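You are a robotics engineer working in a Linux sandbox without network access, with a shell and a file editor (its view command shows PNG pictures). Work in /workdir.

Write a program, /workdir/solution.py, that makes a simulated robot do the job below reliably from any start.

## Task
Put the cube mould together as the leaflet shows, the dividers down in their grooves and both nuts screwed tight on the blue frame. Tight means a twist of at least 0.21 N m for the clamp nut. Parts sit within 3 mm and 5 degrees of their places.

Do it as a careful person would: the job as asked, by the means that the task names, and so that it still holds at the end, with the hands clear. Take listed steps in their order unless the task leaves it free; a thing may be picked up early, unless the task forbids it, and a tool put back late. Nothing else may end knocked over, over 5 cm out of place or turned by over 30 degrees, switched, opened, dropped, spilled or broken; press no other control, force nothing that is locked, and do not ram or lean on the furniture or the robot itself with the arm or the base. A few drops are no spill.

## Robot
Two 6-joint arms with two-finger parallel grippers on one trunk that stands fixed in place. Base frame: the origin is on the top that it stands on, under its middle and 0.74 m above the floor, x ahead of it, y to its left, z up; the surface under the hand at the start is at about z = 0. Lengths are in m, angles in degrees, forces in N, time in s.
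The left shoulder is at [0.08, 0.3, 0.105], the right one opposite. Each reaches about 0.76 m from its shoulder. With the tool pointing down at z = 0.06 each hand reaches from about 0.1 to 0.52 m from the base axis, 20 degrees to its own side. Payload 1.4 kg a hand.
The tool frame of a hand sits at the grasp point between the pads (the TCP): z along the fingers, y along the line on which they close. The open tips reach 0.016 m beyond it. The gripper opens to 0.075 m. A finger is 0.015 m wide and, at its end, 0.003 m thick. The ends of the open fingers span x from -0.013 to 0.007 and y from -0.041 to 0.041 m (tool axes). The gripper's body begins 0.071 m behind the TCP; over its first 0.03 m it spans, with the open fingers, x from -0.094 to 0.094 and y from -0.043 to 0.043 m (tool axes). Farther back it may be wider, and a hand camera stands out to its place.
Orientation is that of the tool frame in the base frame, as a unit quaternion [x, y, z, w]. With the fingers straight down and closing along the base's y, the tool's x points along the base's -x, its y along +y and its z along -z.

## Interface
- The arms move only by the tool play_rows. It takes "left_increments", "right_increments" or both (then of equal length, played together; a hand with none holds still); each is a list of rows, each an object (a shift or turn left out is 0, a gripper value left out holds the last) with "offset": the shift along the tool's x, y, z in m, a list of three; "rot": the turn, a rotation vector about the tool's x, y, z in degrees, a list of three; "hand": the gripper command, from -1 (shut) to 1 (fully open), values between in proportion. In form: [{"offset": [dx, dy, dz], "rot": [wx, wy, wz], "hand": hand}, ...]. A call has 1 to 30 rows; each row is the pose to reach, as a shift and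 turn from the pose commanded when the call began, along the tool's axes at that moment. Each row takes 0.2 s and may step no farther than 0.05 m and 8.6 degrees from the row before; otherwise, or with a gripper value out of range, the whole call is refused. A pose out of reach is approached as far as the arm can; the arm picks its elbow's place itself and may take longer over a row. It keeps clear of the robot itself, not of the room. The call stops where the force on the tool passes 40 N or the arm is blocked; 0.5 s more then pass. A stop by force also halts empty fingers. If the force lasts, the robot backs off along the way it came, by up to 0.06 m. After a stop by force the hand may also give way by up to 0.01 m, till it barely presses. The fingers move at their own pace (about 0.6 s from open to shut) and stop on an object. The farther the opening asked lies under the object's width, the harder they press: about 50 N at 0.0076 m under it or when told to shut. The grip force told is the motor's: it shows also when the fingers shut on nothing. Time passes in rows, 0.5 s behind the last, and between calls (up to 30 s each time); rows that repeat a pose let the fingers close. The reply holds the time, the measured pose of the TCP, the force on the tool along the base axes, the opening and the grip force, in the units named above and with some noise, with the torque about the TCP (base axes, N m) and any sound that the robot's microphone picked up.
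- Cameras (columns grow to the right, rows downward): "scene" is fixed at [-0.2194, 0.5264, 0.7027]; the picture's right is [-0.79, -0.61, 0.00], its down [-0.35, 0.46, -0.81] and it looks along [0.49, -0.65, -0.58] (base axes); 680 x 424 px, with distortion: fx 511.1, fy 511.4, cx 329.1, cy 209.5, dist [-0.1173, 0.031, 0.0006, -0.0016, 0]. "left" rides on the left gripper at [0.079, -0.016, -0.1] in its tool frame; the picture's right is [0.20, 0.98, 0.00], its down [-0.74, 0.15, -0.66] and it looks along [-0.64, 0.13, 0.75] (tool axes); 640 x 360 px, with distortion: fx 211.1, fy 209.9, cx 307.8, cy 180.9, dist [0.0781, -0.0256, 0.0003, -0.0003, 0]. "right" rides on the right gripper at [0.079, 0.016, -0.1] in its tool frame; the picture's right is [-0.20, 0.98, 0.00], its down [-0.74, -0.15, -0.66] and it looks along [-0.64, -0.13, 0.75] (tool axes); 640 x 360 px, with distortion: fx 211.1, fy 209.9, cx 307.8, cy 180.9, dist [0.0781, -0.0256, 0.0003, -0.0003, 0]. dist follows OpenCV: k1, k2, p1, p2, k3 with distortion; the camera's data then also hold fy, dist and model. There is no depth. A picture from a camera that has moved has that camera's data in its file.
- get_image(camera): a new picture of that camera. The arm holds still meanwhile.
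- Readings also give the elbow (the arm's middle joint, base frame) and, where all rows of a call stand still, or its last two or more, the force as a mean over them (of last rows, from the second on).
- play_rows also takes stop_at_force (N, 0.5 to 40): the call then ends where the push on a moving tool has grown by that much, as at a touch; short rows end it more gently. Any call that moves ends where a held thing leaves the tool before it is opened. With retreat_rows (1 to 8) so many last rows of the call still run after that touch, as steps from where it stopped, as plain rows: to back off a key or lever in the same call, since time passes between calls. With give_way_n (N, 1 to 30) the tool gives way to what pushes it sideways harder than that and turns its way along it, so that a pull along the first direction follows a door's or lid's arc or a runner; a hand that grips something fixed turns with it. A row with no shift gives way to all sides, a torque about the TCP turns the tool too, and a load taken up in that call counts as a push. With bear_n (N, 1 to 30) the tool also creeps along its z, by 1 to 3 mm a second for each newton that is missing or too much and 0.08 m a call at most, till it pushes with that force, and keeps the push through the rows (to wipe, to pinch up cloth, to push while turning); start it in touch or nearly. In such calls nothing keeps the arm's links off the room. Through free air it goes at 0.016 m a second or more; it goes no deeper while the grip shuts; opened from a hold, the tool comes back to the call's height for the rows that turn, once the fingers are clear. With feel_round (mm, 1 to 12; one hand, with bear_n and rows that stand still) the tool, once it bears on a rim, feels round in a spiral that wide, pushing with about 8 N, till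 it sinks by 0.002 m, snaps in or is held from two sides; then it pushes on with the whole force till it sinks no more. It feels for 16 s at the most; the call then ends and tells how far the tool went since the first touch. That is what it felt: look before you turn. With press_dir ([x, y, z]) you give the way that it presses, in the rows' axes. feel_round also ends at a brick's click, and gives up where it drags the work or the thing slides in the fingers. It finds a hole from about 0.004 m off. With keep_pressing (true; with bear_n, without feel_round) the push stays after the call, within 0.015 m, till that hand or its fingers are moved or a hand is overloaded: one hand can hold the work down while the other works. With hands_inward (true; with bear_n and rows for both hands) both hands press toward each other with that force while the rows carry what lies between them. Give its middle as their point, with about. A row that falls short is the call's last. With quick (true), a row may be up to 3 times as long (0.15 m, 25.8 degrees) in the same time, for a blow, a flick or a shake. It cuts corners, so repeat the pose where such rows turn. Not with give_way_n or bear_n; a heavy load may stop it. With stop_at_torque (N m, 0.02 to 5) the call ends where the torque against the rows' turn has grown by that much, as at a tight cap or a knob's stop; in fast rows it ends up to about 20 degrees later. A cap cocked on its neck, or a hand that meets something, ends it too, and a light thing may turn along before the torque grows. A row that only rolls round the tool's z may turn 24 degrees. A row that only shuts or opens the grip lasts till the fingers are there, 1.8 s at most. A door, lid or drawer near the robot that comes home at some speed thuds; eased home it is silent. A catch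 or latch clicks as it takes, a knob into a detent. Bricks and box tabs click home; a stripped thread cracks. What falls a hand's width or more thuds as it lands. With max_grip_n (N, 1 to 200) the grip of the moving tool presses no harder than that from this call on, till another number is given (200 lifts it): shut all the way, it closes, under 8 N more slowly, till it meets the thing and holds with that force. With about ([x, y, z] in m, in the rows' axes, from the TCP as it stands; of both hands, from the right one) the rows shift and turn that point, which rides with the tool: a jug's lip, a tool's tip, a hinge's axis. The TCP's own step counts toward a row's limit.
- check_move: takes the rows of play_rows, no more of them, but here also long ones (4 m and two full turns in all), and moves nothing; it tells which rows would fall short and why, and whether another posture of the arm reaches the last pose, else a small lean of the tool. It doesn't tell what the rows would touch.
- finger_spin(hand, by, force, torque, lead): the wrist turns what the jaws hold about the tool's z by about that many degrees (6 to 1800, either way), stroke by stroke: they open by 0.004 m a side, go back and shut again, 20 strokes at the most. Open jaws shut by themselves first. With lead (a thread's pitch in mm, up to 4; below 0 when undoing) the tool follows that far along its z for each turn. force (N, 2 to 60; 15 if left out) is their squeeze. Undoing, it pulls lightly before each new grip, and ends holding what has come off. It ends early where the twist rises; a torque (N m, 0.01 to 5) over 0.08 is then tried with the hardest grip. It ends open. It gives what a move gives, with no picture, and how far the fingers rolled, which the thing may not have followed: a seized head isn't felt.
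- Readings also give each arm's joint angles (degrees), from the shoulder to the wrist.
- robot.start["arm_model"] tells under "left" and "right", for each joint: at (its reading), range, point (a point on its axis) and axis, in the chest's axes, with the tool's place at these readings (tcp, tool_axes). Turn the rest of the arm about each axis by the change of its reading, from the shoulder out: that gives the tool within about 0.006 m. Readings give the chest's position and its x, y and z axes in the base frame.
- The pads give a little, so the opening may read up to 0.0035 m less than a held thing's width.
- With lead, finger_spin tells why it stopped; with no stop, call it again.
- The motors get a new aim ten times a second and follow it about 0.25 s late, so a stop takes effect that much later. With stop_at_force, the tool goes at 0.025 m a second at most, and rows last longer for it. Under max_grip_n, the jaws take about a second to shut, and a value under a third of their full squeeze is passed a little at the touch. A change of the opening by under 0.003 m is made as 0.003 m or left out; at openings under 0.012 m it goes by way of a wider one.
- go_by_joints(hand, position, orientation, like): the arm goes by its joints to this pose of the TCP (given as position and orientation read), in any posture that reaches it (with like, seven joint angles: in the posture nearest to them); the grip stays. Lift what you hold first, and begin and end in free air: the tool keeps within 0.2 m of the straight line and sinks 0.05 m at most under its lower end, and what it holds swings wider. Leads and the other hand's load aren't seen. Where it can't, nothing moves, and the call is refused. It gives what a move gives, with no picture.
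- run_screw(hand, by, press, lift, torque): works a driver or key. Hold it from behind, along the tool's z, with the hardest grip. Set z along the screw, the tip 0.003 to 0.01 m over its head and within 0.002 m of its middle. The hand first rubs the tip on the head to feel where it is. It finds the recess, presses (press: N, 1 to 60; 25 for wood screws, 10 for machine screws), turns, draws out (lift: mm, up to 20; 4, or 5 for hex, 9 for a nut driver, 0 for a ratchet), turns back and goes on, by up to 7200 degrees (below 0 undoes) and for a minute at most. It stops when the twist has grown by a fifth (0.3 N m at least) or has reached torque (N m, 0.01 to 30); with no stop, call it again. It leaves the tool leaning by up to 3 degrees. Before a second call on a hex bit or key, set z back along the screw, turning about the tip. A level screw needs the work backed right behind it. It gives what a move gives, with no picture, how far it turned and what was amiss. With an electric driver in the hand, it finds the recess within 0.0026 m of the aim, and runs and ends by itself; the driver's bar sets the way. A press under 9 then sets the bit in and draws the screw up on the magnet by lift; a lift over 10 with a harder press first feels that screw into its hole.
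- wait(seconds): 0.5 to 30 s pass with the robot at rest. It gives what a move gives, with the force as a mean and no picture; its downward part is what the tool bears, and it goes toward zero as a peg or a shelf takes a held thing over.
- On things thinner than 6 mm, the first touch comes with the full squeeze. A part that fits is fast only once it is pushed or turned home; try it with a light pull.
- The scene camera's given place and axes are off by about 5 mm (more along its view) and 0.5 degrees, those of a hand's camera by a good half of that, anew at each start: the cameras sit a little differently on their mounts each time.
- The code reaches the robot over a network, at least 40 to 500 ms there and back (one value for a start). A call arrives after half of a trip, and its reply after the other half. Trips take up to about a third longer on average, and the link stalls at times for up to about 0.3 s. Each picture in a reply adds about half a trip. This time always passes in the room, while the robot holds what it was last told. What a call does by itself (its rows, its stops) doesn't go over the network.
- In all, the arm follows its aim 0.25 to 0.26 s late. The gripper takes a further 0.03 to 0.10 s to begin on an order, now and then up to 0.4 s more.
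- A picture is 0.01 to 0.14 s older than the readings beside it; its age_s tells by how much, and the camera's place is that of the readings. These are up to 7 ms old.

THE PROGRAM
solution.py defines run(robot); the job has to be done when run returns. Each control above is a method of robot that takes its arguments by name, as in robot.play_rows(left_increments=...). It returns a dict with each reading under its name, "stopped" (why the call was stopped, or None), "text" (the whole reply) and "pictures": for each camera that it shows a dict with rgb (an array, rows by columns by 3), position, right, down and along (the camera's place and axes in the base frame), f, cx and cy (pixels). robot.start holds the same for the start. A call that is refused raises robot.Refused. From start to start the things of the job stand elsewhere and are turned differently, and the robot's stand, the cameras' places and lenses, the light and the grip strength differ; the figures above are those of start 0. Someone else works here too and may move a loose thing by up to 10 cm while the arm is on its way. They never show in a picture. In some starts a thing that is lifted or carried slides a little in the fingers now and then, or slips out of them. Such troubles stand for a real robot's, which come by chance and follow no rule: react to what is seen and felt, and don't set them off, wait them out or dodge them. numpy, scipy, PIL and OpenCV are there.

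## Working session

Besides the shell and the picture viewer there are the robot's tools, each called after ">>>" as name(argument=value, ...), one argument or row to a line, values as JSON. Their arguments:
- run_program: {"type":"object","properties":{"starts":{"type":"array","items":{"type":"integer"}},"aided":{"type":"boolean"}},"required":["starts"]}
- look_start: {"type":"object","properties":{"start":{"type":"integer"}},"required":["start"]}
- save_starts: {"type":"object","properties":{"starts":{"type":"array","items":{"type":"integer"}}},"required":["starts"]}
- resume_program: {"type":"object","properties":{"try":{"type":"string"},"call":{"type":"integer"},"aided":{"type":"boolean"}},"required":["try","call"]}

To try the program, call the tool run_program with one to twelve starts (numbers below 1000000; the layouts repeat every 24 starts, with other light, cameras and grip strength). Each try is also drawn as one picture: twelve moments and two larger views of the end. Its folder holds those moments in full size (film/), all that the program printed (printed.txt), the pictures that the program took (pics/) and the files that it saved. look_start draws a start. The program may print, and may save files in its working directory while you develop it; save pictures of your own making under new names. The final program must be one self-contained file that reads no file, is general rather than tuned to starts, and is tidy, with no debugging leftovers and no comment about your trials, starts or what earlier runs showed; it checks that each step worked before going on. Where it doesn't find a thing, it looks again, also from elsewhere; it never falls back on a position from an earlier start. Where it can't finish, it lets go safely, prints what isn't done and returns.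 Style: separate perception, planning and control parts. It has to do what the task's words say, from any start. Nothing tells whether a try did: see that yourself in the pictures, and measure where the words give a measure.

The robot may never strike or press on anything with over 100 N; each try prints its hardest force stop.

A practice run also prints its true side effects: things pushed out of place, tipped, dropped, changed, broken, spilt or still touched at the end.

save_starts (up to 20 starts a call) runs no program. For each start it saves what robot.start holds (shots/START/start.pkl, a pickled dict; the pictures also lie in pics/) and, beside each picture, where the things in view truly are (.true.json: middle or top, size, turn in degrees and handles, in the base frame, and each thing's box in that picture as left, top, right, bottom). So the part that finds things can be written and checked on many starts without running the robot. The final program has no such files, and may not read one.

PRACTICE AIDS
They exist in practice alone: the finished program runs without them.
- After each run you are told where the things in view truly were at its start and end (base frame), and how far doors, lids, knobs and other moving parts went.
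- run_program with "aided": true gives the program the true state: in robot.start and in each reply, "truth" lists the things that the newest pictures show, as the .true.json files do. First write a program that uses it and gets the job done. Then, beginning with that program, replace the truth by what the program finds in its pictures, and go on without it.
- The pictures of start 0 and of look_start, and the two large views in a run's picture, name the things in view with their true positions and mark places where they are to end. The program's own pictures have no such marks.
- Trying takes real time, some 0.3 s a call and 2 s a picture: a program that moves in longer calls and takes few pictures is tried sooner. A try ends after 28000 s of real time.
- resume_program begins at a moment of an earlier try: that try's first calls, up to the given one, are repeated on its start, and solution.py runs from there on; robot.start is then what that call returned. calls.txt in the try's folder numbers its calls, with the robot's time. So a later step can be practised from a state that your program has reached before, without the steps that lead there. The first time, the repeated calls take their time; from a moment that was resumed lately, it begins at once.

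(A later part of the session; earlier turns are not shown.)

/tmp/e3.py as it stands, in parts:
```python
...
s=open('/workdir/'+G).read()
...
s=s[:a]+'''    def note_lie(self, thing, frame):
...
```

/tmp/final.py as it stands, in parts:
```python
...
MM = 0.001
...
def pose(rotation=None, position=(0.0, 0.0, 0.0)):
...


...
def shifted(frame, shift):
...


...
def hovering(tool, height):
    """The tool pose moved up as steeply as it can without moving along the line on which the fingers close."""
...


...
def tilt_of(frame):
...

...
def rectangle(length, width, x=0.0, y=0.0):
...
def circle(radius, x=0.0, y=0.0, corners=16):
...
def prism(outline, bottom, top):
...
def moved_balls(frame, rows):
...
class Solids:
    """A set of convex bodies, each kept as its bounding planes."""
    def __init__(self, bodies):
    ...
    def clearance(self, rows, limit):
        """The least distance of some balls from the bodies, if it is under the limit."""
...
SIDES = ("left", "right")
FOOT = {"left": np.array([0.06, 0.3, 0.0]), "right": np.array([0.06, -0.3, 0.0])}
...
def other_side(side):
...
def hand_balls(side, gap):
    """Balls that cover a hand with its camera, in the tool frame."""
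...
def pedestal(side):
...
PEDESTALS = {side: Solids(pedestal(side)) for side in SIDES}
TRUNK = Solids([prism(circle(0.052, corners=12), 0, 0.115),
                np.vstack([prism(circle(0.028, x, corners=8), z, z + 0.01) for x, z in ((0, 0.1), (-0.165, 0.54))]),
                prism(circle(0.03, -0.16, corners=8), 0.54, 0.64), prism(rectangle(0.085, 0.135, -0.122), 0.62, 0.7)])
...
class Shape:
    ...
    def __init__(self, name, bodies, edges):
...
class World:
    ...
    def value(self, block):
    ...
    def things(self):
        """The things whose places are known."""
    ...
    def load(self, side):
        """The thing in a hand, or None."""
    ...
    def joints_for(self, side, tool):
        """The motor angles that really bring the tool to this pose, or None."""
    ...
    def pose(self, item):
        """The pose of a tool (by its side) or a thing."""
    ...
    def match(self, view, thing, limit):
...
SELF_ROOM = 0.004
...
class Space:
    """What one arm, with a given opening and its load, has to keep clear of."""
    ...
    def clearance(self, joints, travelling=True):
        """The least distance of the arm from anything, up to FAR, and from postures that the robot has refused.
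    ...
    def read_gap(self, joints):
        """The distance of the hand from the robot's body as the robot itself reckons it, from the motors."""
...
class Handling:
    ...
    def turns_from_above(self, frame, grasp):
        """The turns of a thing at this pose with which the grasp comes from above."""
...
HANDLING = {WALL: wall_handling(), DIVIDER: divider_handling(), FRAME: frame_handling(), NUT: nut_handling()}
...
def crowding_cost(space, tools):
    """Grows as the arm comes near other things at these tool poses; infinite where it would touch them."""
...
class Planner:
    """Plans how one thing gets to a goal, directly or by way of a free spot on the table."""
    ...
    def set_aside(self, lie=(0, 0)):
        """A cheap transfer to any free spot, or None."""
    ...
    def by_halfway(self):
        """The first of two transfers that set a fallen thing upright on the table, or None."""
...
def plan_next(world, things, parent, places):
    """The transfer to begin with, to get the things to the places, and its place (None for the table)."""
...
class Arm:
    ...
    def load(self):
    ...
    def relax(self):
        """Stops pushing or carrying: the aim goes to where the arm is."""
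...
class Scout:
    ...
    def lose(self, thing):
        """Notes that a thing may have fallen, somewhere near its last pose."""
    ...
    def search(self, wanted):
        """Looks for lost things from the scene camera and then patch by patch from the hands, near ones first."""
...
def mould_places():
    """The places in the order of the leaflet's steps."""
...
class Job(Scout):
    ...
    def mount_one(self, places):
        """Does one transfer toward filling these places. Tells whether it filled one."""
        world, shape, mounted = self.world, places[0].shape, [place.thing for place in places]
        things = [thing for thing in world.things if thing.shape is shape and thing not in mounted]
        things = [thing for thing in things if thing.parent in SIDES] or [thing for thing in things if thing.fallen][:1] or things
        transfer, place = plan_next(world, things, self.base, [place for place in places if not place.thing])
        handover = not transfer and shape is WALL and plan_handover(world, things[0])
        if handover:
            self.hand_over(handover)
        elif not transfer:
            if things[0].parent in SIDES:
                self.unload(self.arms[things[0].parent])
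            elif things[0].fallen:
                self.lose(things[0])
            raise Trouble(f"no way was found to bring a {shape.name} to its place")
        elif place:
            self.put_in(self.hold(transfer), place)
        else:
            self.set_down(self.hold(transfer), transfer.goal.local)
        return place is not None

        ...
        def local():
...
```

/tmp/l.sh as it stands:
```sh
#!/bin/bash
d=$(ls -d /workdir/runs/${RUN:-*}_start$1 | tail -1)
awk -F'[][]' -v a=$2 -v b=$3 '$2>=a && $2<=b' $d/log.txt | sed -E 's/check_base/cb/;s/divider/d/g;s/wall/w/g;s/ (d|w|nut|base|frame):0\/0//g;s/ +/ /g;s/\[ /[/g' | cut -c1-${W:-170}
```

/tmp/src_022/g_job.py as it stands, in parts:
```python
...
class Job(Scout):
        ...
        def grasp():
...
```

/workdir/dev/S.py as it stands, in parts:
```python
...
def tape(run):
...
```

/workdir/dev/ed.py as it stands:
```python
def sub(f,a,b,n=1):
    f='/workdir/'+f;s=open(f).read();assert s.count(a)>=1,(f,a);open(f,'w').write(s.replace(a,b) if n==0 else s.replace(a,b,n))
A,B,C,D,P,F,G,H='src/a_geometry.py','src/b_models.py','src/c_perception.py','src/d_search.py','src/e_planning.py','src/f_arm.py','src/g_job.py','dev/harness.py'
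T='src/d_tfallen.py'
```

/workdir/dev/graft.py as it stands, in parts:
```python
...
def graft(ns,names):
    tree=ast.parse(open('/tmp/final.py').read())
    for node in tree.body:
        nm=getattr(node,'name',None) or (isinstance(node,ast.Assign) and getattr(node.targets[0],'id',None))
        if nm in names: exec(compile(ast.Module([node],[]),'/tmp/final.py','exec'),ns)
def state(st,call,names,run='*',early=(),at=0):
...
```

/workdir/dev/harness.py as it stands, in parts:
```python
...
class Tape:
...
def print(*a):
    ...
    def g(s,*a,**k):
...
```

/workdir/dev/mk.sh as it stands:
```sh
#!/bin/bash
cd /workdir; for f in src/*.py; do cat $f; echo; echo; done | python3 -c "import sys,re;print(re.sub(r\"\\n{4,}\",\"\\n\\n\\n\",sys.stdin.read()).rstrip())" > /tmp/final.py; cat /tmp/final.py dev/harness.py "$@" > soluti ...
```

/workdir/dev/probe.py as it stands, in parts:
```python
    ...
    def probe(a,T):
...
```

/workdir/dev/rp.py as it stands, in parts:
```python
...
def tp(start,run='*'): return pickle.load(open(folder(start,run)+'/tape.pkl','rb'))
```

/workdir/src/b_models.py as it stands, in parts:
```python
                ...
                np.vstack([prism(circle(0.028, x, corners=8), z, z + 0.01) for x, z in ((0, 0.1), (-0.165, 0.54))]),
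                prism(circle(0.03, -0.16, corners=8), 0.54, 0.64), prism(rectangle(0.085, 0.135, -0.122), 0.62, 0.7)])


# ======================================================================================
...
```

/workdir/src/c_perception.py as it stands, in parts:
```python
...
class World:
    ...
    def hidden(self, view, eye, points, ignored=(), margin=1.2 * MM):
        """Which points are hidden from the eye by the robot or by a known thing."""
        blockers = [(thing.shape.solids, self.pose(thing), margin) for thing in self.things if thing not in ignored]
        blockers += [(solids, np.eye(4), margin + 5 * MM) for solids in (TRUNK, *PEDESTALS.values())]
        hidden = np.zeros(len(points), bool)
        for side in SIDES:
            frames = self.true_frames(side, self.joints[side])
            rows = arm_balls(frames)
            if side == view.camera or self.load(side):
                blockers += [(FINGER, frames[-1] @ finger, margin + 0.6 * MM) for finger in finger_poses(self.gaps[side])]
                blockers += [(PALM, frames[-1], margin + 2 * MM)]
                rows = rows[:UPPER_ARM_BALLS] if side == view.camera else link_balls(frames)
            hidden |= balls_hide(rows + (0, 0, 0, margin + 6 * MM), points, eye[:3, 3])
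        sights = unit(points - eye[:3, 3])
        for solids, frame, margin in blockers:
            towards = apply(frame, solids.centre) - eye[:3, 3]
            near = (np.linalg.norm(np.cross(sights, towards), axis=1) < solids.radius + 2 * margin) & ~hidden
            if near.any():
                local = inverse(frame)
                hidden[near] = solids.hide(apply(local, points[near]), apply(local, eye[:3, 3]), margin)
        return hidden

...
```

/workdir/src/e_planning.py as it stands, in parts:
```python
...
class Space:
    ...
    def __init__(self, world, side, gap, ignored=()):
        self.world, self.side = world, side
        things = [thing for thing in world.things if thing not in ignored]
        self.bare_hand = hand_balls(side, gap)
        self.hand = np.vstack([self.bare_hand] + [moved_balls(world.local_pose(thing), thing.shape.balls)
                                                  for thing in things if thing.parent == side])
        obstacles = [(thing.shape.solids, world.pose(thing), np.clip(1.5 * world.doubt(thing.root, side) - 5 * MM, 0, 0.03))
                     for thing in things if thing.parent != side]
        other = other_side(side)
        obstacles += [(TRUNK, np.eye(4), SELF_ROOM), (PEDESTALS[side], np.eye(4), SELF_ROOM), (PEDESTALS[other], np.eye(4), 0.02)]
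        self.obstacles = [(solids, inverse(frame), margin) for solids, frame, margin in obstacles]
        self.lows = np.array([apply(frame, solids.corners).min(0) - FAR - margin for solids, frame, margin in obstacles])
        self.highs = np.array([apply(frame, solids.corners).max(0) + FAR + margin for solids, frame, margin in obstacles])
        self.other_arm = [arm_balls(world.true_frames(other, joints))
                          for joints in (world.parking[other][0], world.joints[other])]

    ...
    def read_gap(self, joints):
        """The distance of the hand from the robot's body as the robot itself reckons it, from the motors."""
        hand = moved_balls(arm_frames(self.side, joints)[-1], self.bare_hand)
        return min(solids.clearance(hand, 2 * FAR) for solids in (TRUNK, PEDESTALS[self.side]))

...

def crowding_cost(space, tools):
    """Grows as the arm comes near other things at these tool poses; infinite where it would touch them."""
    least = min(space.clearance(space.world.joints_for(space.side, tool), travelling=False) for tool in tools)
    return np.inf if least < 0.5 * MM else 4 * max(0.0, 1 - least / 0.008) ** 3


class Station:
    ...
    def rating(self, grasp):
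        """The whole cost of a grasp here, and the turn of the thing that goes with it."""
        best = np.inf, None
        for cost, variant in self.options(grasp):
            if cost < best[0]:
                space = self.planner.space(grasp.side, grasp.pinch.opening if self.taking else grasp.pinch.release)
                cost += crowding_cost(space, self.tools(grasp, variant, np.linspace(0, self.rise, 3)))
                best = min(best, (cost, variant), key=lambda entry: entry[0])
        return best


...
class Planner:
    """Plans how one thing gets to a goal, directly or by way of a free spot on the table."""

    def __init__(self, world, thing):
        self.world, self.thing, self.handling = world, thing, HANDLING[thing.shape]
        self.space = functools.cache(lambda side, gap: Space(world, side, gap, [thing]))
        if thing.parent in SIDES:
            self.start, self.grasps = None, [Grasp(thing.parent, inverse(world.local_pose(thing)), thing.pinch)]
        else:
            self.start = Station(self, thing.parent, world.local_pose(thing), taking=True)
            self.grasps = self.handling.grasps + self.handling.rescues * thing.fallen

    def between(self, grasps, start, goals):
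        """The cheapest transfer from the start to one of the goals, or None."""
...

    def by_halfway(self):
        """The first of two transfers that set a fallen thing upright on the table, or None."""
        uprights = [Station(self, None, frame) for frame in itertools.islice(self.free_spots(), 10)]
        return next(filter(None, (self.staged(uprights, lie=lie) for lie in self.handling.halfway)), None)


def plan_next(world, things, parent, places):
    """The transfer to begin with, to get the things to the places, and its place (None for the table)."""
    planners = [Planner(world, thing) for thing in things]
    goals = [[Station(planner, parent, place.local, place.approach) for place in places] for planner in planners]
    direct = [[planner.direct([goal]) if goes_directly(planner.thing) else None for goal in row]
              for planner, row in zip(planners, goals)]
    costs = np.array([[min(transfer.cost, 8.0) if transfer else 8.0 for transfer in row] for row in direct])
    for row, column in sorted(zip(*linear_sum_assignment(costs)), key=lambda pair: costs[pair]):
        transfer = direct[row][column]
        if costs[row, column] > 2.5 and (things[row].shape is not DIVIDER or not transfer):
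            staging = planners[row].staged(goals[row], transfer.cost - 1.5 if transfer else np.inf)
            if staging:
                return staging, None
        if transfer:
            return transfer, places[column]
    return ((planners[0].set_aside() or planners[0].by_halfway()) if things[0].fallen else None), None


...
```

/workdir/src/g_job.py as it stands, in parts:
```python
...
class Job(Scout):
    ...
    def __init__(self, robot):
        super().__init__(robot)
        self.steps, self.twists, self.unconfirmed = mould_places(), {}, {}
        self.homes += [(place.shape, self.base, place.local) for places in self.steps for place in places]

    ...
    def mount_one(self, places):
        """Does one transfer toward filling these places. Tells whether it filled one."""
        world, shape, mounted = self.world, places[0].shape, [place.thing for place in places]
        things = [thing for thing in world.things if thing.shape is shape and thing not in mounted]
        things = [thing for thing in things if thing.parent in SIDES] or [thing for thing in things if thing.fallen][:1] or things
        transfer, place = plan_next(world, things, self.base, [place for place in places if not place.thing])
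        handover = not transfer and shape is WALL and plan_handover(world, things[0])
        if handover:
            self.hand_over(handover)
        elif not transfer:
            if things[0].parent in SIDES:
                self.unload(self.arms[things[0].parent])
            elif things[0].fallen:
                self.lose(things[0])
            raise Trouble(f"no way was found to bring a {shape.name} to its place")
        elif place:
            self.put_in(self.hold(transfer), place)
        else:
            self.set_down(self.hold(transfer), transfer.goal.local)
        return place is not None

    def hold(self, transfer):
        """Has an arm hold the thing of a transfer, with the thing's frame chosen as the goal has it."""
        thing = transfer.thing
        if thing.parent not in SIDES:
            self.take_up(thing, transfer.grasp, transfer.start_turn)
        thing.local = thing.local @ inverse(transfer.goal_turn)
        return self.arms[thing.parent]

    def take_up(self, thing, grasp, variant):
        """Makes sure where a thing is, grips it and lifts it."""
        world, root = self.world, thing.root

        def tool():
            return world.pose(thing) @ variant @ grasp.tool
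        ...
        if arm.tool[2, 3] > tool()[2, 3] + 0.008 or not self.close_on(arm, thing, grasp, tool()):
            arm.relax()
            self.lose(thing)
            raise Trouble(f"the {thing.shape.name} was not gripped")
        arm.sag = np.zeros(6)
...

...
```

```bash
cd /workdir; export OMP_NUM_THREADS=1; cat > /tmp/t6.py <<'E'
import sys,glob,pickle,re,numpy as np,collections
ns={};exec(open('/tmp/final.py').read(),ns);g=type('n',(),ns)
np.set_printoptions(precision=3,suppress=True,linewidth=200)
O=pickle.load(open('/workdir/runs/030_start6/probe.pkl','rb'))
print(collections.Counter(re.sub(r'[\d.]+ (m|deg)','',t)[:130] for *_,t in O).most_common(7))
D=[]
col=g.Solids([g.pedestal('left')[0]]);pl=g.Solids([g.pedestal('left')[1]])
for sd,foot,gap,T,oj,t in O:
    ok='short' not in t and 'refused' not in t
    m=re.search(r'fall short: row ([\d, ]+)',t);rows=m and m.group(1).replace(' ','').split(',')
    if not ok and not (rows and '3' in rows and 'body' in t and '1' not in rows):
        if rows and '3' not in rows: ok=True
        else: continue
    h=g.moved_balls(T,g.hand_balls(sd,gap));D.append((sd=='left',ok,col.clearance(h,.1)*1000,pl.clearance(h,.1)*1000))
D=np.array(D,float)
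for own in (0,1):
    d=D[D[:,0]==own];print('own',own,len(d))
    for name,c,o in (('col',2,3),('plate',3,2)):
        e=d[d[:,o]>28];print(' ',name,[(lo,int(e[(e[:,c]>=lo)&(e[:,c]<lo+4),1].sum()),int(((e[:,c]>=lo)&(e[:,c]<lo+4)).sum())) for lo in range(-2,40,4)])
E
python3 /tmp/t6.py
```

```text
[('every row is in reach', 183), ('left hand would fall short: row 1, 2 (row 1: joint 4 at its end (1 is at the shoulder); short by  and rees; another posture of the', 86), ('left hand would fall short: row 1, 2, 3 (row 1: joint 4 at its end (1 is at the shoulder); short by  and rees; no clear posture re', 64), ("right hand would fall short: row 3 (row 3: the arm would meet the robot's body; short by  and rees; no clear posture reaches the l", 53), ('right hand would fall short: row 1, 2 (row 1: joint 4 at its end (1 is at the shoulder); short by  and rees; another posture of th', 40), ('left hand would fall short: row 1 (row 1: joint 4 at its end (1 is at the shoulder); short by  and rees; another posture of the ar', 35), ("left hand would fall short: row 3 (row 3: the arm would meet the robot's body; short by  and rees; no clear posture reaches the la", 27)]
own 0 222
  col [(-2, 2, 3), (2, 2, 2), (6, 3, 3), (10, 6, 6), (14, 4, 4), (18, 7, 7), (22, 5, 5), (26, 7, 7), (30, 12, 12), (34, 7, 11), (38, 6, 6)]
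  plate [(-2, 0, 2), (2, 2, 5), (6, 1, 3), (10, 2, 7), (14, 3, 8), (18, 5, 10), (22, 10, 14), (26, 22, 25), (30, 19, 24), (34, 23, 24), (38, 12, 12)]
own 1 269
  col [(-2, 2, 4), (2, 3, 5), (6, 7, 12), (10, 8, 13), (14, 8, 9), (18, 11, 11), (22, 19, 19), (26, 14, 14), (30, 10, 10), (34, 21, 21), (38, 10, 10)]
  plate [(-2, 0, 0), (2, 1, 2), (6, 5, 6), (10, 2, 3), (14, 9, 11), (18, 11, 11), (22, 9, 9), (26, 18, 18), (30, 17, 17), (34, 21, 21), (38, 14, 14)]
```

```bash
cd /workdir; export OMP_NUM_THREADS=1; cat >> /tmp/t6.py <<'E'
S=[]
for sd,foot,gap,T,oj,t in O:
    ok='short' not in t and 'refused' not in t
    m=re.search(r'fall short: row ([\d, ]+)',t);rows=m and m.group(1).replace(' ','').split(',')
    if not ok and not (rows and '3' in rows and 'body' in t and '1' not in rows):
        if rows and '3' not in rows: ok=True
        else: continue
    h=g.moved_balls(T,g.hand_balls(sd,gap));h[:,:3]-=g.FOOT['left'];S.append((ok,h[np.hypot(h[:,0],h[:,1])<0.19],sd))
def model(p):
    a,b,t,c,d,h,r,x,H=p/1000
    return g.Solids([np.vstack([g.prism(g.rectangle(a,b),0,t),g.prism(g.rectangle(c,d),0,h)]),g.prism(g.circle(r,x,0,8),0,H)])
y=np.array([s[0] for s in S])*2-1.
def gaps(p):
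    M=model(p);return np.array([M.clearance(s[1],.06) for s in S])*1000
def loss(p):
    if (p[[0,1,2,3,4,5,6,8]]<3).any(): return 1e9
    return np.minimum(np.logaddexp(0,-y*(gaps(p)-5)/1.5),5).sum()
rng=np.random.default_rng(0);p=np.array([75,205,20,75,75,60,46,5,140.]);l=loss(p)
for i in range(1500):
    q=p+rng.normal(size=9)*(rng.random(9)<0.3)*rng.choice([2,8]);m=loss(q)
    if m<l: p,l=q,m
G=gaps(p);print(p.round(0),l,'wrong',((G-5)*y<0).sum(),np.sort(G[y<0])[-8:].round(0),np.sort(G[y>0])[:8].round(0))
E
python3 /tmp/t6.py | tail -1
```

```text
[ 41. 217.  51. 103.  33.  51.  43.   4.  75.] 82.94878249633172 wrong 28 [ 8.  9. 10. 12. 14. 16. 17. 18.] [-9. -6. -0.  1.  2.  2.  4.  4.]
```

```bash
cd /workdir; export OMP_NUM_THREADS=1; RUN=028 /tmp/l.sh 163 140 175 | grep -v "search\|sign" | cut -c1-150; RUN=028 python3 dev/lr.py 163:165:188; python3 - <<'E'
import sys;sys.path.insert(0,'/workdir/dev')
from rp import *
L=tp(163,'028')
for u in L[165][2]['truth']:
    if 'divider' in u['name']: print({k:v for k,v in u.items() if k not in('box',)})
E
```

```text
[141] cb w:158/158 base:32/32 w:139/141 w:158/158 [0.3 0.1 0. -0. -0.4 -0.1]
[141] cb base:31/32 w:140/142 w:158/158 
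[141] put_in w [0.1 0.1 0. -0. -0.2 -0.2]
[141] hold d right cost 0.2 -> base (0.084,0.000,0.012,0) up [0. 0. 1.]
[141] take_up d right lean 6 at [-0. -2.98 47.69] width 6 fallen False
[143] spot right holder (0.200,-0.518,-0.000,-117) [1.8 5.5 0. -0. 0. 0.2]
[149] close_on True gap 0.0054 miss [0.5 0.5 0.8 -0.3 0.1 -0.3]
[151] take_up gap 0.0054 sag [0.49 -0.8 4.05] F [0. 0.1 -1.9] M [-0.03 0. -0.01]
[152] PRINT Trouble: the right arm was stopped: stopped in row 6 (right hand): the held thing left the tool; the commanded pose is now the measured on
[161] find_fallen 3 d [225. -466. 34.] up [0.76 0.63 -0.13] [[233.0, -446.0, 35.0, 11], [211.0, -488.0, 35.0, 0], [229.0, -466.0, 29.0, 44]]
[165] find_fallen 5 d [226. -467. 35.] up [0.72 0.69 -0.08] [[233.0, -446.0, 35.0, 11], [211.0, -488.0, 35.0, 0], [229.0, -466.0, 29.0, 44]]
[165] hold d right cost 2.3 -> table (0.169,-0.106,0.003,154) up [-1. 0. 0.]
[165] take_up d right lean 38 at [-14.44 -2.98 25. ] width 50 fallen True
[174] close_on False gap 0.0724 miss [-0.9 -0.2 1.1 -0.3 0.3 0.3]
[175] PRINT Trouble: the d was not gripped
{'name': 'mould divider', 'centre': [0.233, -0.446, 0.035], 'size': [0.006, 0.057, 0.05], 'yaw': -118.0, 'tilt': 11, 'foot_top_z': [0.01, 0.06]}
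{'name': 'mould divider', 'centre': [0.211, -0.488, 0.035], 'size': [0.006, 0.057, 0.05], 'yaw': -118.0, 'tilt': 0, 'foot_top_z': [0.01, 0.06]}
{'name': 'mould divider', 'centre': [0.191, -0.527, 0.035], 'size': [0.006, 0.057, 0.05], 'yaw': -118.0, 'tilt': 0, 'foot_top_z': [0.01, 0.06]}
{'name': 'mould divider', 'centre': [0.229, -0.466, 0.029], 'size': [0.006, 0.057, 0.05], 'yaw': -118.0, 'tilt': 44, 'foot_top_z': [0.009, 0.049]}
{'name': 'divider holder', 'centre': [0.201, -0.507, 0.011], 'size': [0.18, 0.076, 0.022], 'yaw': -118.0, 'tilt': 0, 'foot_top_z': [0.0, 0.022]}
```

View /workdir/pics/m.png

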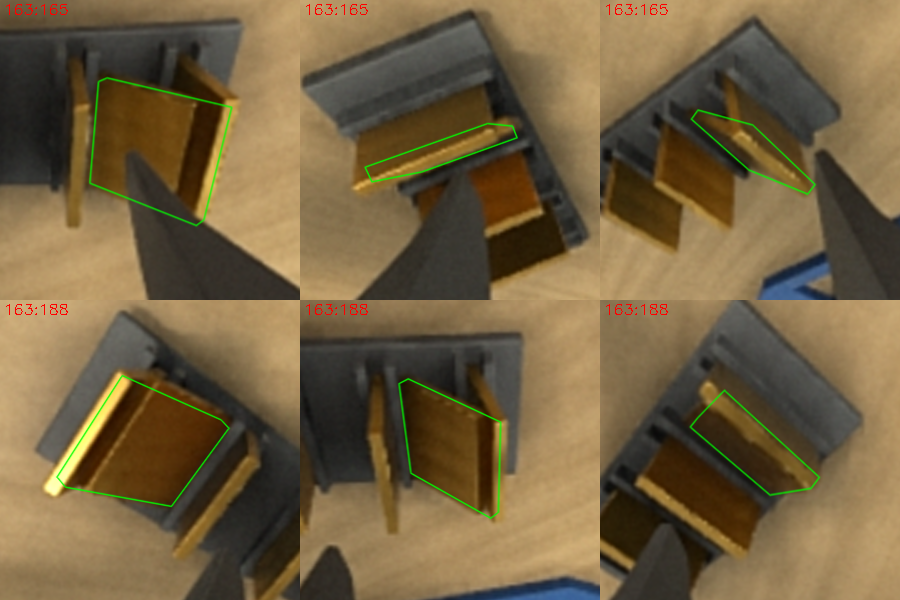

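```bash
cd /workdir; export OMP_NUM_THREADS=1; python3 - <<'E'
import sys;sys.path.insert(0,'dev')
from ed import *
sub(P,'''        other = other_side(side)
        obstacles += [(TRUNK, np.eye(4), SELF_ROOM), (PEDESTALS[side], np.eye(4), SELF_ROOM), (PEDESTALS[other], np.eye(4), 0.02)]
''','''        obstacles += [(solids, np.eye(4), SELF_ROOM) for solids in BODY]
''')
sub(P,'''        self.other_arm = [''','''        other = other_side(side)
        self.other_arm = [''')
sub(P,'''for solids in (TRUNK, PEDESTALS[self.side]))''','''for solids in BODY)''')
sub(C,'''for solids in (TRUNK, *PEDESTALS.values())]''','''for solids in BODY]''')
sub(B,'''0.62, 0.7)])
''','''0.62, 0.7)])
BODY = (TRUNK, *PEDESTALS.values())
''')
sub(P,'''    least = min(space.clearance(space.world.joints_for(space.side, tool), travelling=False) for tool in tools)
    return np.inf if least < 0.5 * MM else 4 * max(0.0, 1 - least / 0.008) ** 3
''','''    postures = [space.world.joints_for(space.side, tool) for tool in tools]
    least = min(space.clearance(joints, travelling=False) for joints in postures)
    if least < 0.5 * MM:
        return np.inf
    return 4 * max(0.0, 1 - least / 0.008) ** 3 + 3 * max(0.0, 1 - min(map(space.read_gap, postures)) / 0.035) ** 2
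''')
sub(P,'''    def __init__(self, world, thing):
        self.world, self.thing, self.handling = world, thing, HANDLING[thing.shape]
''','''    def __init__(self, world, thing, cornered=False):
        self.world, self.thing, self.handling = world, thing, HANDLING[thing.shape]
''')
sub(P,'''self.handling.rescues * thing.fallen

''','''self.handling.rescues * (thing.fallen or cornered)

''')
sub(P,'''    return ((planners[0].set_aside() or planners[0].by_halfway()) if things[0].fallen else None), None
''','''    planner = Planner(world, things[0], cornered=True)
    return planner.set_aside() or (planner.by_halfway() if things[0].fallen else None), None
''')
sub(G,'''        things = [thing for thing in things if thing.parent in SIDES] or [thing for thing in things if thing.fallen][:1] or things
        transfer,''','''        things = self.most_urgent(things)
        transfer,''')
sub(G,'''        elif not transfer:
            if things''','''        elif not transfer:
            self.setbacks.update(things[:1])
            if things''')
sub(G,'''    def hold(self, transfer):''','''    def most_urgent(self, things):
        """A thing in a hand comes first, then one that has fallen. One that was hard to get waits for the others."""
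        fewest = min(self.setbacks[thing] for thing in things)
        easy = [thing for thing in things if self.setbacks[thing] == fewest]
        return [thing for thing in things if thing.parent in SIDES] or [thing for thing in easy if thing.fallen][:1] or easy

    def hold(self, transfer):''')
sub(G,'''            arm.relax()
            self.lose(thing)
''','''            self.setbacks[thing] += 1
            arm.relax()
            self.lose(thing)
''')
sub(G,'''        self.steps, self.twists, self.unconfirmed = mould_places(), {}, {}
''','''        self.steps, self.twists, self.unconfirmed, self.setbacks = mould_places(), {}, {}, collections.Counter()
''')
E
dev/mk.sh; cat > /tmp/t7.py <<'E'
import sys,time;sys.path.insert(0,'/workdir/dev')
from graft import *
np.set_printoptions(precision=3,suppress=True)
ns,job,L=state(165,543,[],'028');w=job.world
ns['BODY']=(ns['TRUNK'],*ns['PEDESTALS'].values());graft(ns,['Space','crowding_cost','Planner','plan_next']);g=type('n',(),ns)
nut=[t for t in w.things if t.shape is g.NUT and t.parent is None][0];pl=[p for p in job.steps[-1] if not p.thing]
print(w.pose(nut)[:3,3]);L0=nut.local.copy()
for dx,dy in [(0,0),(0.007,-0.005),(-0.005,0),(0,0.008),(-0.006,0.006),(0,-0.02)]:
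    nut.local=g.shifted(L0,(dx,dy,0));t0=time.time();T,p=g.plan_next(w,[nut],job.base,pl)
    tool=T and w.pose(nut)@T.start_turn@T.grasp.tool
    print(dx,dy,T and (T.grasp.side,round(T.cost,1),T.grasp.pinch.opening,round(g.tilt_of(tool)/g.DEG),round(g.Space(w,T.grasp.side,T.grasp.pinch.opening).read_gap(w.joints_for(T.grasp.side,tool))*1000),p is not None),round(time.time()-t0))
E
python3 /tmp/t7.py
```

```text
[0.12 0.24 0.  ]
0 0 ('left', np.float64(4.9), 0.052, 30, 18, False) 5
0.007 -0.005 ('left', np.float64(2.9), 0.052, 24, 17, False) 3
-0.005 0 None 4
0 0.008 ('left', np.float64(8.5), 0.038, 36, 18, False) 5
-0.006 0.006 None 4
0 -0.02 ('left', np.float64(2.5), 0.052, 6, 17, False) 3
```

```bash
cd /workdir; export OMP_NUM_THREADS=1; python3 - <<'E'
import re
s=open('/tmp/t7.py').read();s=s[:s.index('for dx,dy')]
s+='''
print('foot',w.value(('left','foot'))[:3]*1000,w.value(('right','foot'))[:3]*1000)
nut.local=g.shifted(L0,(-0.006,0.006,0));H=g.HANDLING[g.NUT];F=w.pose(nut);res=[]
col=g.Solids([g.pedestal('left')[0]]);pl=g.Solids([g.pedestal('left')[1]])
for gr in H.grasps+H.rescues:
    sp=g.Space(w,gr.side,gr.pinch.opening,[nut])
    for v in H.turns_from_above(F,gr):
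        tools=[g.hovering(F@v@gr.tool,h) for h in (0,0.021,0.042)];J=[w.joints_for(gr.side,t) for t in tools];room=min(map(g.joint_room,J))
        if room<-0.05: continue
        hb=[g.moved_balls(t,sp.hand) for t in tools]
        res.append((gr.side,gr.pinch.opening,round(g.tilt_of(tools[0])/g.DEG),round(room/g.DEG,1),*[round(1000*x,1) for x in (min(sp.clearance(j,False) for j in J),min(col.clearance(h,.1) for h in hb),min(pl.clearance(h,.1) for h in hb),min(map(sp.read_gap,J)))]))
for sd in ('left','right'):
    for r in sorted([r for r in res if r[0]==sd],key=lambda r:-min(r[4],(r[3]-1.5)*2))[:4]: print(*r)
'''
open('/tmp/t8.py','w').write(s)
E
python3 /tmp/t8.py
```

```text
[0.12 0.24 0.  ]
foot [-1.45  1.71  1.37] [ 1.13 -2.21 -2.84]
left 0.038 30 13.6 -3.5 0.5 3.1 10.0
left 0.038 36 12.5 -3.6 0.4 2.9 13.1
left 0.038 42 11.2 -3.7 0.3 2.9 12.4
left 0.038 36 11.6 -3.8 7.1 0.2 6.4
right 0.052 48 -0.5 -4.5 6.9 1.4 4.6
right 0.052 48 1.0 -4.5 16.2 1.4 5.9
right 0.038 48 1.0 -4.5 14.1 1.4 6.3
right 0.038 36 2.6 -4.9 2.6 -0.9 1.0
```

```bash
cd /workdir; export OMP_NUM_THREADS=1; python3 - <<'E'
import glob,re,pickle,numpy as np
np.set_printoptions(precision=1,suppress=True,linewidth=200)
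R=[]
for d in sorted(glob.glob('runs/02[268]_*')):
    try: L=pickle.load(open(d+'/tape.pkl','rb'))
    except: continue
    for l in open(d+'/log.txt'):
        m=re.match(r'\[(\d+)\]\s+spot (left|right) (nut|wall|frame|holder) \(([-\d.]+),([-\d.]+)',l)
        if m and int(m.group(1))>36:
            r=L[int(m.group(1))][2]
            p=np.array([float(m.group(4)),float(m.group(5))])
            c=[np.array(u['centre'][:2]) for u in r.get('truth',[]) if m.group(3) in u['name']]
            c=[q for q in c if np.linalg.norm(q-p)<0.03]
            if c: R.append((*p,*(p-c[0])*1000))
R=np.array(R);print(len(R))
for nm,k in (('near L',np.hypot(R[:,0]-.06,R[:,1]-.3)<.22),('near R',np.hypot(R[:,0]-.06,R[:,1]+.3)<.22),('mid',(R[:,0]<.25)&(abs(R[:,1])<.12)),('far',R[:,0]>.35)):
    print(nm,k.sum(),R[k,2:].mean(0),R[k,2:].std(0))
E
```

```text
530
near L 70 [-6.2  2.2] [5.6 2.7]
near R 99 [-1.7 -0.3] [6.9 2.5]
mid 78 [-3.2  0.5] [8.5 2.9]
far 181 [-1.5  0.6] [8.8 4.5]
```

```bash
cd /workdir; export OMP_NUM_THREADS=1; python3 - <<'E'
import sys;sys.path.insert(0,'dev')
from ed import *
sub(P,'''def crowding_cost(space, tools):''','''def crowding_cost(space, tools, leeway=0.0):''')
sub(P,'''    if least < 0.5 * MM:
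''','''    if least < 0.5 * MM - leeway:
''')
sub(P,'''                cost += crowding_cost(space, self.tools(grasp, variant, np.linspace(0, self.rise, 3)))
''','''                leeway = 3 * MM * (self.planner.cornered and self is self.planner.start)
                cost += crowding_cost(space, self.tools(grasp, variant, np.linspace(0, self.rise, 3)), leeway)
''')
sub(P,'''    """Plans how one thing gets to a goal, directly or by way of a free spot on the table."""
''','''    """Plans how one thing gets to a goal, directly or by way of a free spot on the table.

    A cornered thing may be taken with any grasp, and the fingers may graze what is next to it.
    """
''')
sub(P,'''        self.world, self.thing, self.handling = world, thing, HANDLING[thing.shape]
''','''        self.world, self.thing, self.handling, self.cornered = world, thing, HANDLING[thing.shape], cornered
''')
sub(P,'''    planner = Planner(world, things[0], cornered=True)
    return planner.set_aside() or (planner.by_halfway() if things[0].fallen else None), None
''','''    return things[0].fallen and planners[0].rescue() or Planner(world, things[0], cornered=True).rescue(), None
''')
sub(P,'''    def by_halfway(self):''','''    def rescue(self):
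        """The transfer to begin with, to get the thing to stand free on the table, or None."""
        return self.set_aside() or (self.by_halfway() if self.thing.fallen else None)

    def by_halfway(self):''')
E
dev/mk.sh; sed -i "s/'Planner','plan_next'/'Station','Planner','plan_next'/" /tmp/t7.py; python3 /tmp/t7.py
```

```text
[0.12 0.24 0.  ]
0 0 ('left', np.float64(4.9), 0.052, 30, 18, False) 4
0.007 -0.005 ('left', np.float64(2.9), 0.052, 24, 17, False) 3
-0.005 0 ('left', np.float64(9.1), 0.038, 30, 16, False) 5
0 0.008 ('left', np.float64(8.5), 0.038, 36, 18, False) 6
-0.006 0.006 None 6
0 -0.02 ('left', np.float64(2.5), 0.052, 6, 17, False) 4
```

```bash
cd /workdir; export OMP_NUM_THREADS=1; python3 - <<'E'
import sys;sys.path.insert(0,'dev')
from ed import *
sub(G,'''            elif things[0].fallen:
                self.lose(things[0])
''','''            elif things[0].fallen:
                self.lose(things[0])
            self.examined.discard(things[0].root)
''')
E
dev/mk.sh; cp /tmp/final.py /tmp/before_tidy.py; awk 'length>120{print substr(FILENAME,5,3)FNR"|"$0}' src/*.py
```

```text
b_m183|        return pose(rotation, -rotation @ self.solids.centre * (1, 1, 0) - Z * (self.solids.corners @ rotation[2]).min())
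b_m246|    rails = [rectangle(WINDOW_LENGTH + 0.002, (FRAME_WIDTH - WINDOW_WIDTH) / 2, 0, sign * (FRAME_WIDTH + WINDOW_WIDTH) / 4)
c_p29|        self.softened = self.colours + ((cv2.GaussianBlur(grey, (0, 0), SOFT) - grey)[..., None] / wood).astype(np.float32)
c_p36|            self.tints[name] = cv2.GaussianBlur((self.softened if name == "brass" else self.colours) @ np.float32(TINTS[name]), (0, 0), 0.6)
c_p278|                blockers += [(FINGER, frames[-1] @ finger, margin + 0.6 * MM) for finger in finger_poses(self.gaps[side])]
d_s187|    shown = view.contains(view.project(apply(inverse(eye), points))) & ~world.hidden(view, eye, points, world.family(thing))
d_s214|    fits = [tried(score, spun(place, np.pi * way), bonus - 0.02 * way) for score, place, bonus in places for way in ways]
d_t37|        unlike = [thing] + [other for other in world.things if COLOURS.get(other.shape, COLOURS[shape]) != COLOURS[shape]]
d_t40|        on_frame = world.hidden(view, self.eye, above, [thing], 0) & ~world.hidden(view, self.eye, above, unlike, 2.5 * MM)
d_t84|        frames[:, :3, :3] = (Rotation.from_rotvec(np.outer(random.uniform(-np.pi, np.pi, count), Z)) * tilts).as_matrix()
d_t85|        frames[:, :3, 3] = spots - np.einsum("nij,nj->ni", frames[:, :3, :3], random.choice(skin(self.shape, 100)[0], count))
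d_t118|        return abs(min(rows[:, 2].min(), *(solids.clearance(moved_balls(local, rows), FAR) for solids, local in blockers)))
e_p31|        obstacles = [(thing.shape.solids, world.pose(thing), np.clip(1.5 * world.doubt(thing.root, side) - 5 * MM, 0, 0.03))
e_p35|        self.lows = np.array([apply(frame, solids.corners).min(0) - FAR - margin for solids, frame, margin in obstacles])
e_p36|        self.highs = np.array([apply(frame, solids.corners).max(0) + FAR + margin for solids, frame, margin in obstacles])
e_p131|    return [joints for joints in postures if world.room.depth(arm_balls(arm_frames(side, joints))) > 0.005] + [folded(side, 0)]
e_p160|        rated.append((0.5 * travel_length(world.joints[side], joints) + distance - shown.mean() - 0.8 * steepness, joints))
e_p193|    tools = [(inverse(shape.lying(*lie)) @ tool_at(spot, yaw, lean, level, held), cost + (lean / 20) ** 2 + (level - lowest[0]) / MM)
e_p225|                    grasps_from_above(WALL, across_height, spots(0.0), BOTH_WAYS, (0, 15, -15, 30, -30, 42, -42), [(90, 0), (-90, 0)])
e_p235|                    grasps_from_above(DIVIDER, Pinch(DIVIDER_WIDTH, FULL_GAP, 0.07), flat_spots, [0], LEANS, [(0, 90)], SHALLOW)
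e_p236|                    + grasps_from_above(DIVIDER, Pinch(WALL_HEIGHT, 0.072, 0.065), [(0, 0, 0, 2)], [90], LEANS[:9], [(0, 90)], SHALLOW)
e_p238|                    + grasps_from_above(DIVIDER, Pinch(WALL_HEIGHT, 0.062, 0.06), side_spots, [0], LEANS[:11], [(90, 0)], held=PAD_END),
e_p244|        return grasps_from_above(FRAME, Pinch(0.016, 0.04, 0.026), [(x * MM, 0.033, 0, abs(x) / 10) for x in xs], BOTH_WAYS, LEANS[:15])
e_p252|    rescues += grasps_from_above(NUT, narrow, [(0.003, 0, NUT_RADIUS, 2)], BOTH_WAYS, LEANS[:5], [(0, 90)], held=PAD_END)
e_p355|        grasps = (grasp for grasp in grasps if (not lie or self.handling.turns_from_above(self.thing.shape.lying(*lie), grasp))
e_p385|        return itertools.islice((frame for frame in frames if table.depth(balls(apply(frame, shape.solids.corners))) > 0.08
e_p464|    handovers = sorted((handover for handover in handovers if handover.cost < np.inf), key=lambda handover: handover.cost)
g_j12|        self.leaflet, self.base, _, self.holder, *_ = map(world.add, (LEAFLET, BASE, FRAME, HOLDER, WALL, WALL, NUT, NUT))
g_j108|        """Fits the base with what is on it, and other things, to a picture. Finds the base anew if it has been moved."""
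g_j115|            if not refuted(own) and (share < agreement(own) + 0.12 or separation(world.pose(self.base), was)[0] < 3 * MM):
g_j204|                frame = find_fallen(world, sights + self.look_round(thing, apply(frame, some(shape.balls[:, :3], 40)), 2))
g_j218|                    for joints in viewpoints(world, side, points, np.add((nearest, nearest + 0.12), thing.shape.solids.radius), self.random))
g_j222|                arm = self.visit(side, sorted(postures, key=novelty, reverse=True), None if world.load(side) else FULL_GAP)
g_j272|            [Place(DIVIDER, flat_pose(x, 0, 0, PLATE), WALL_HEIGHT, ends(0, DIVIDER_WIDTH / 2), (2, 1.2, 0.7)) for x in GROOVES],
g_j357|        return [thing for thing in things if thing.parent in SIDES] or [thing for thing in easy if thing.fallen][:1] or easy
g_j502|            if self.check_load(arm, IN_HAND) and lead_in(arm, place, goal, attempt) and self.push_home(arm, place, goal):
g_j532|        left, right = (apply(wall, (place.local[0, 3] * np.sign(wall[0, 0]), -GROOVE_DEPTH, WALL_HEIGHT)) for wall in walls)
g_j543|            sways = np.c_[np.sin(phases), np.cos(phases) * (-1) ** count, np.sin(1.5 * phases)] * sway * (MM, MM, DEG) * size
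g_j544|            frames = [displaced(entry, np.r_[turn(Z * yaw_of(entry)) @ (x, y, 0), 0, 0, yaw]) for x, y, yaw in sways if size]
g_j562|            return goal() @ nudge(np.r_[0, sign * outward, WALL_HEIGHT + height, -sign * tilt * DEG, 0, 0], sign * place.feet[0])
g_j567|            return reach + (crowding_cost(Space(self.world, arm.side, arm.gap, [arm.load]), tools) if reach < np.inf else 0)
g_j573|        if not self.work_in(arm, tilted(sign, -0.0015, -0.007, 12), [sign * place.feet[0]], WALL_TOP - 0.002, (2, 0, 0)):
g_j588|            if not self.work_in(arm, goal(height - 0.01), middle, goal(height - 0.003)[2, 3], place.sway, (0, 0.6, 1, 1.4)):
g_j640|            steps = min(int((nut.local[2, 3] - FRAME_TOP - gap) / THREAD_PITCH * 2 * np.pi / STROKE_STEP), len(stroke) - 1)
g_j689|        undone = [f"a {place.shape.name} is not in its place" for places in self.steps for place in places if not place.thing]
```

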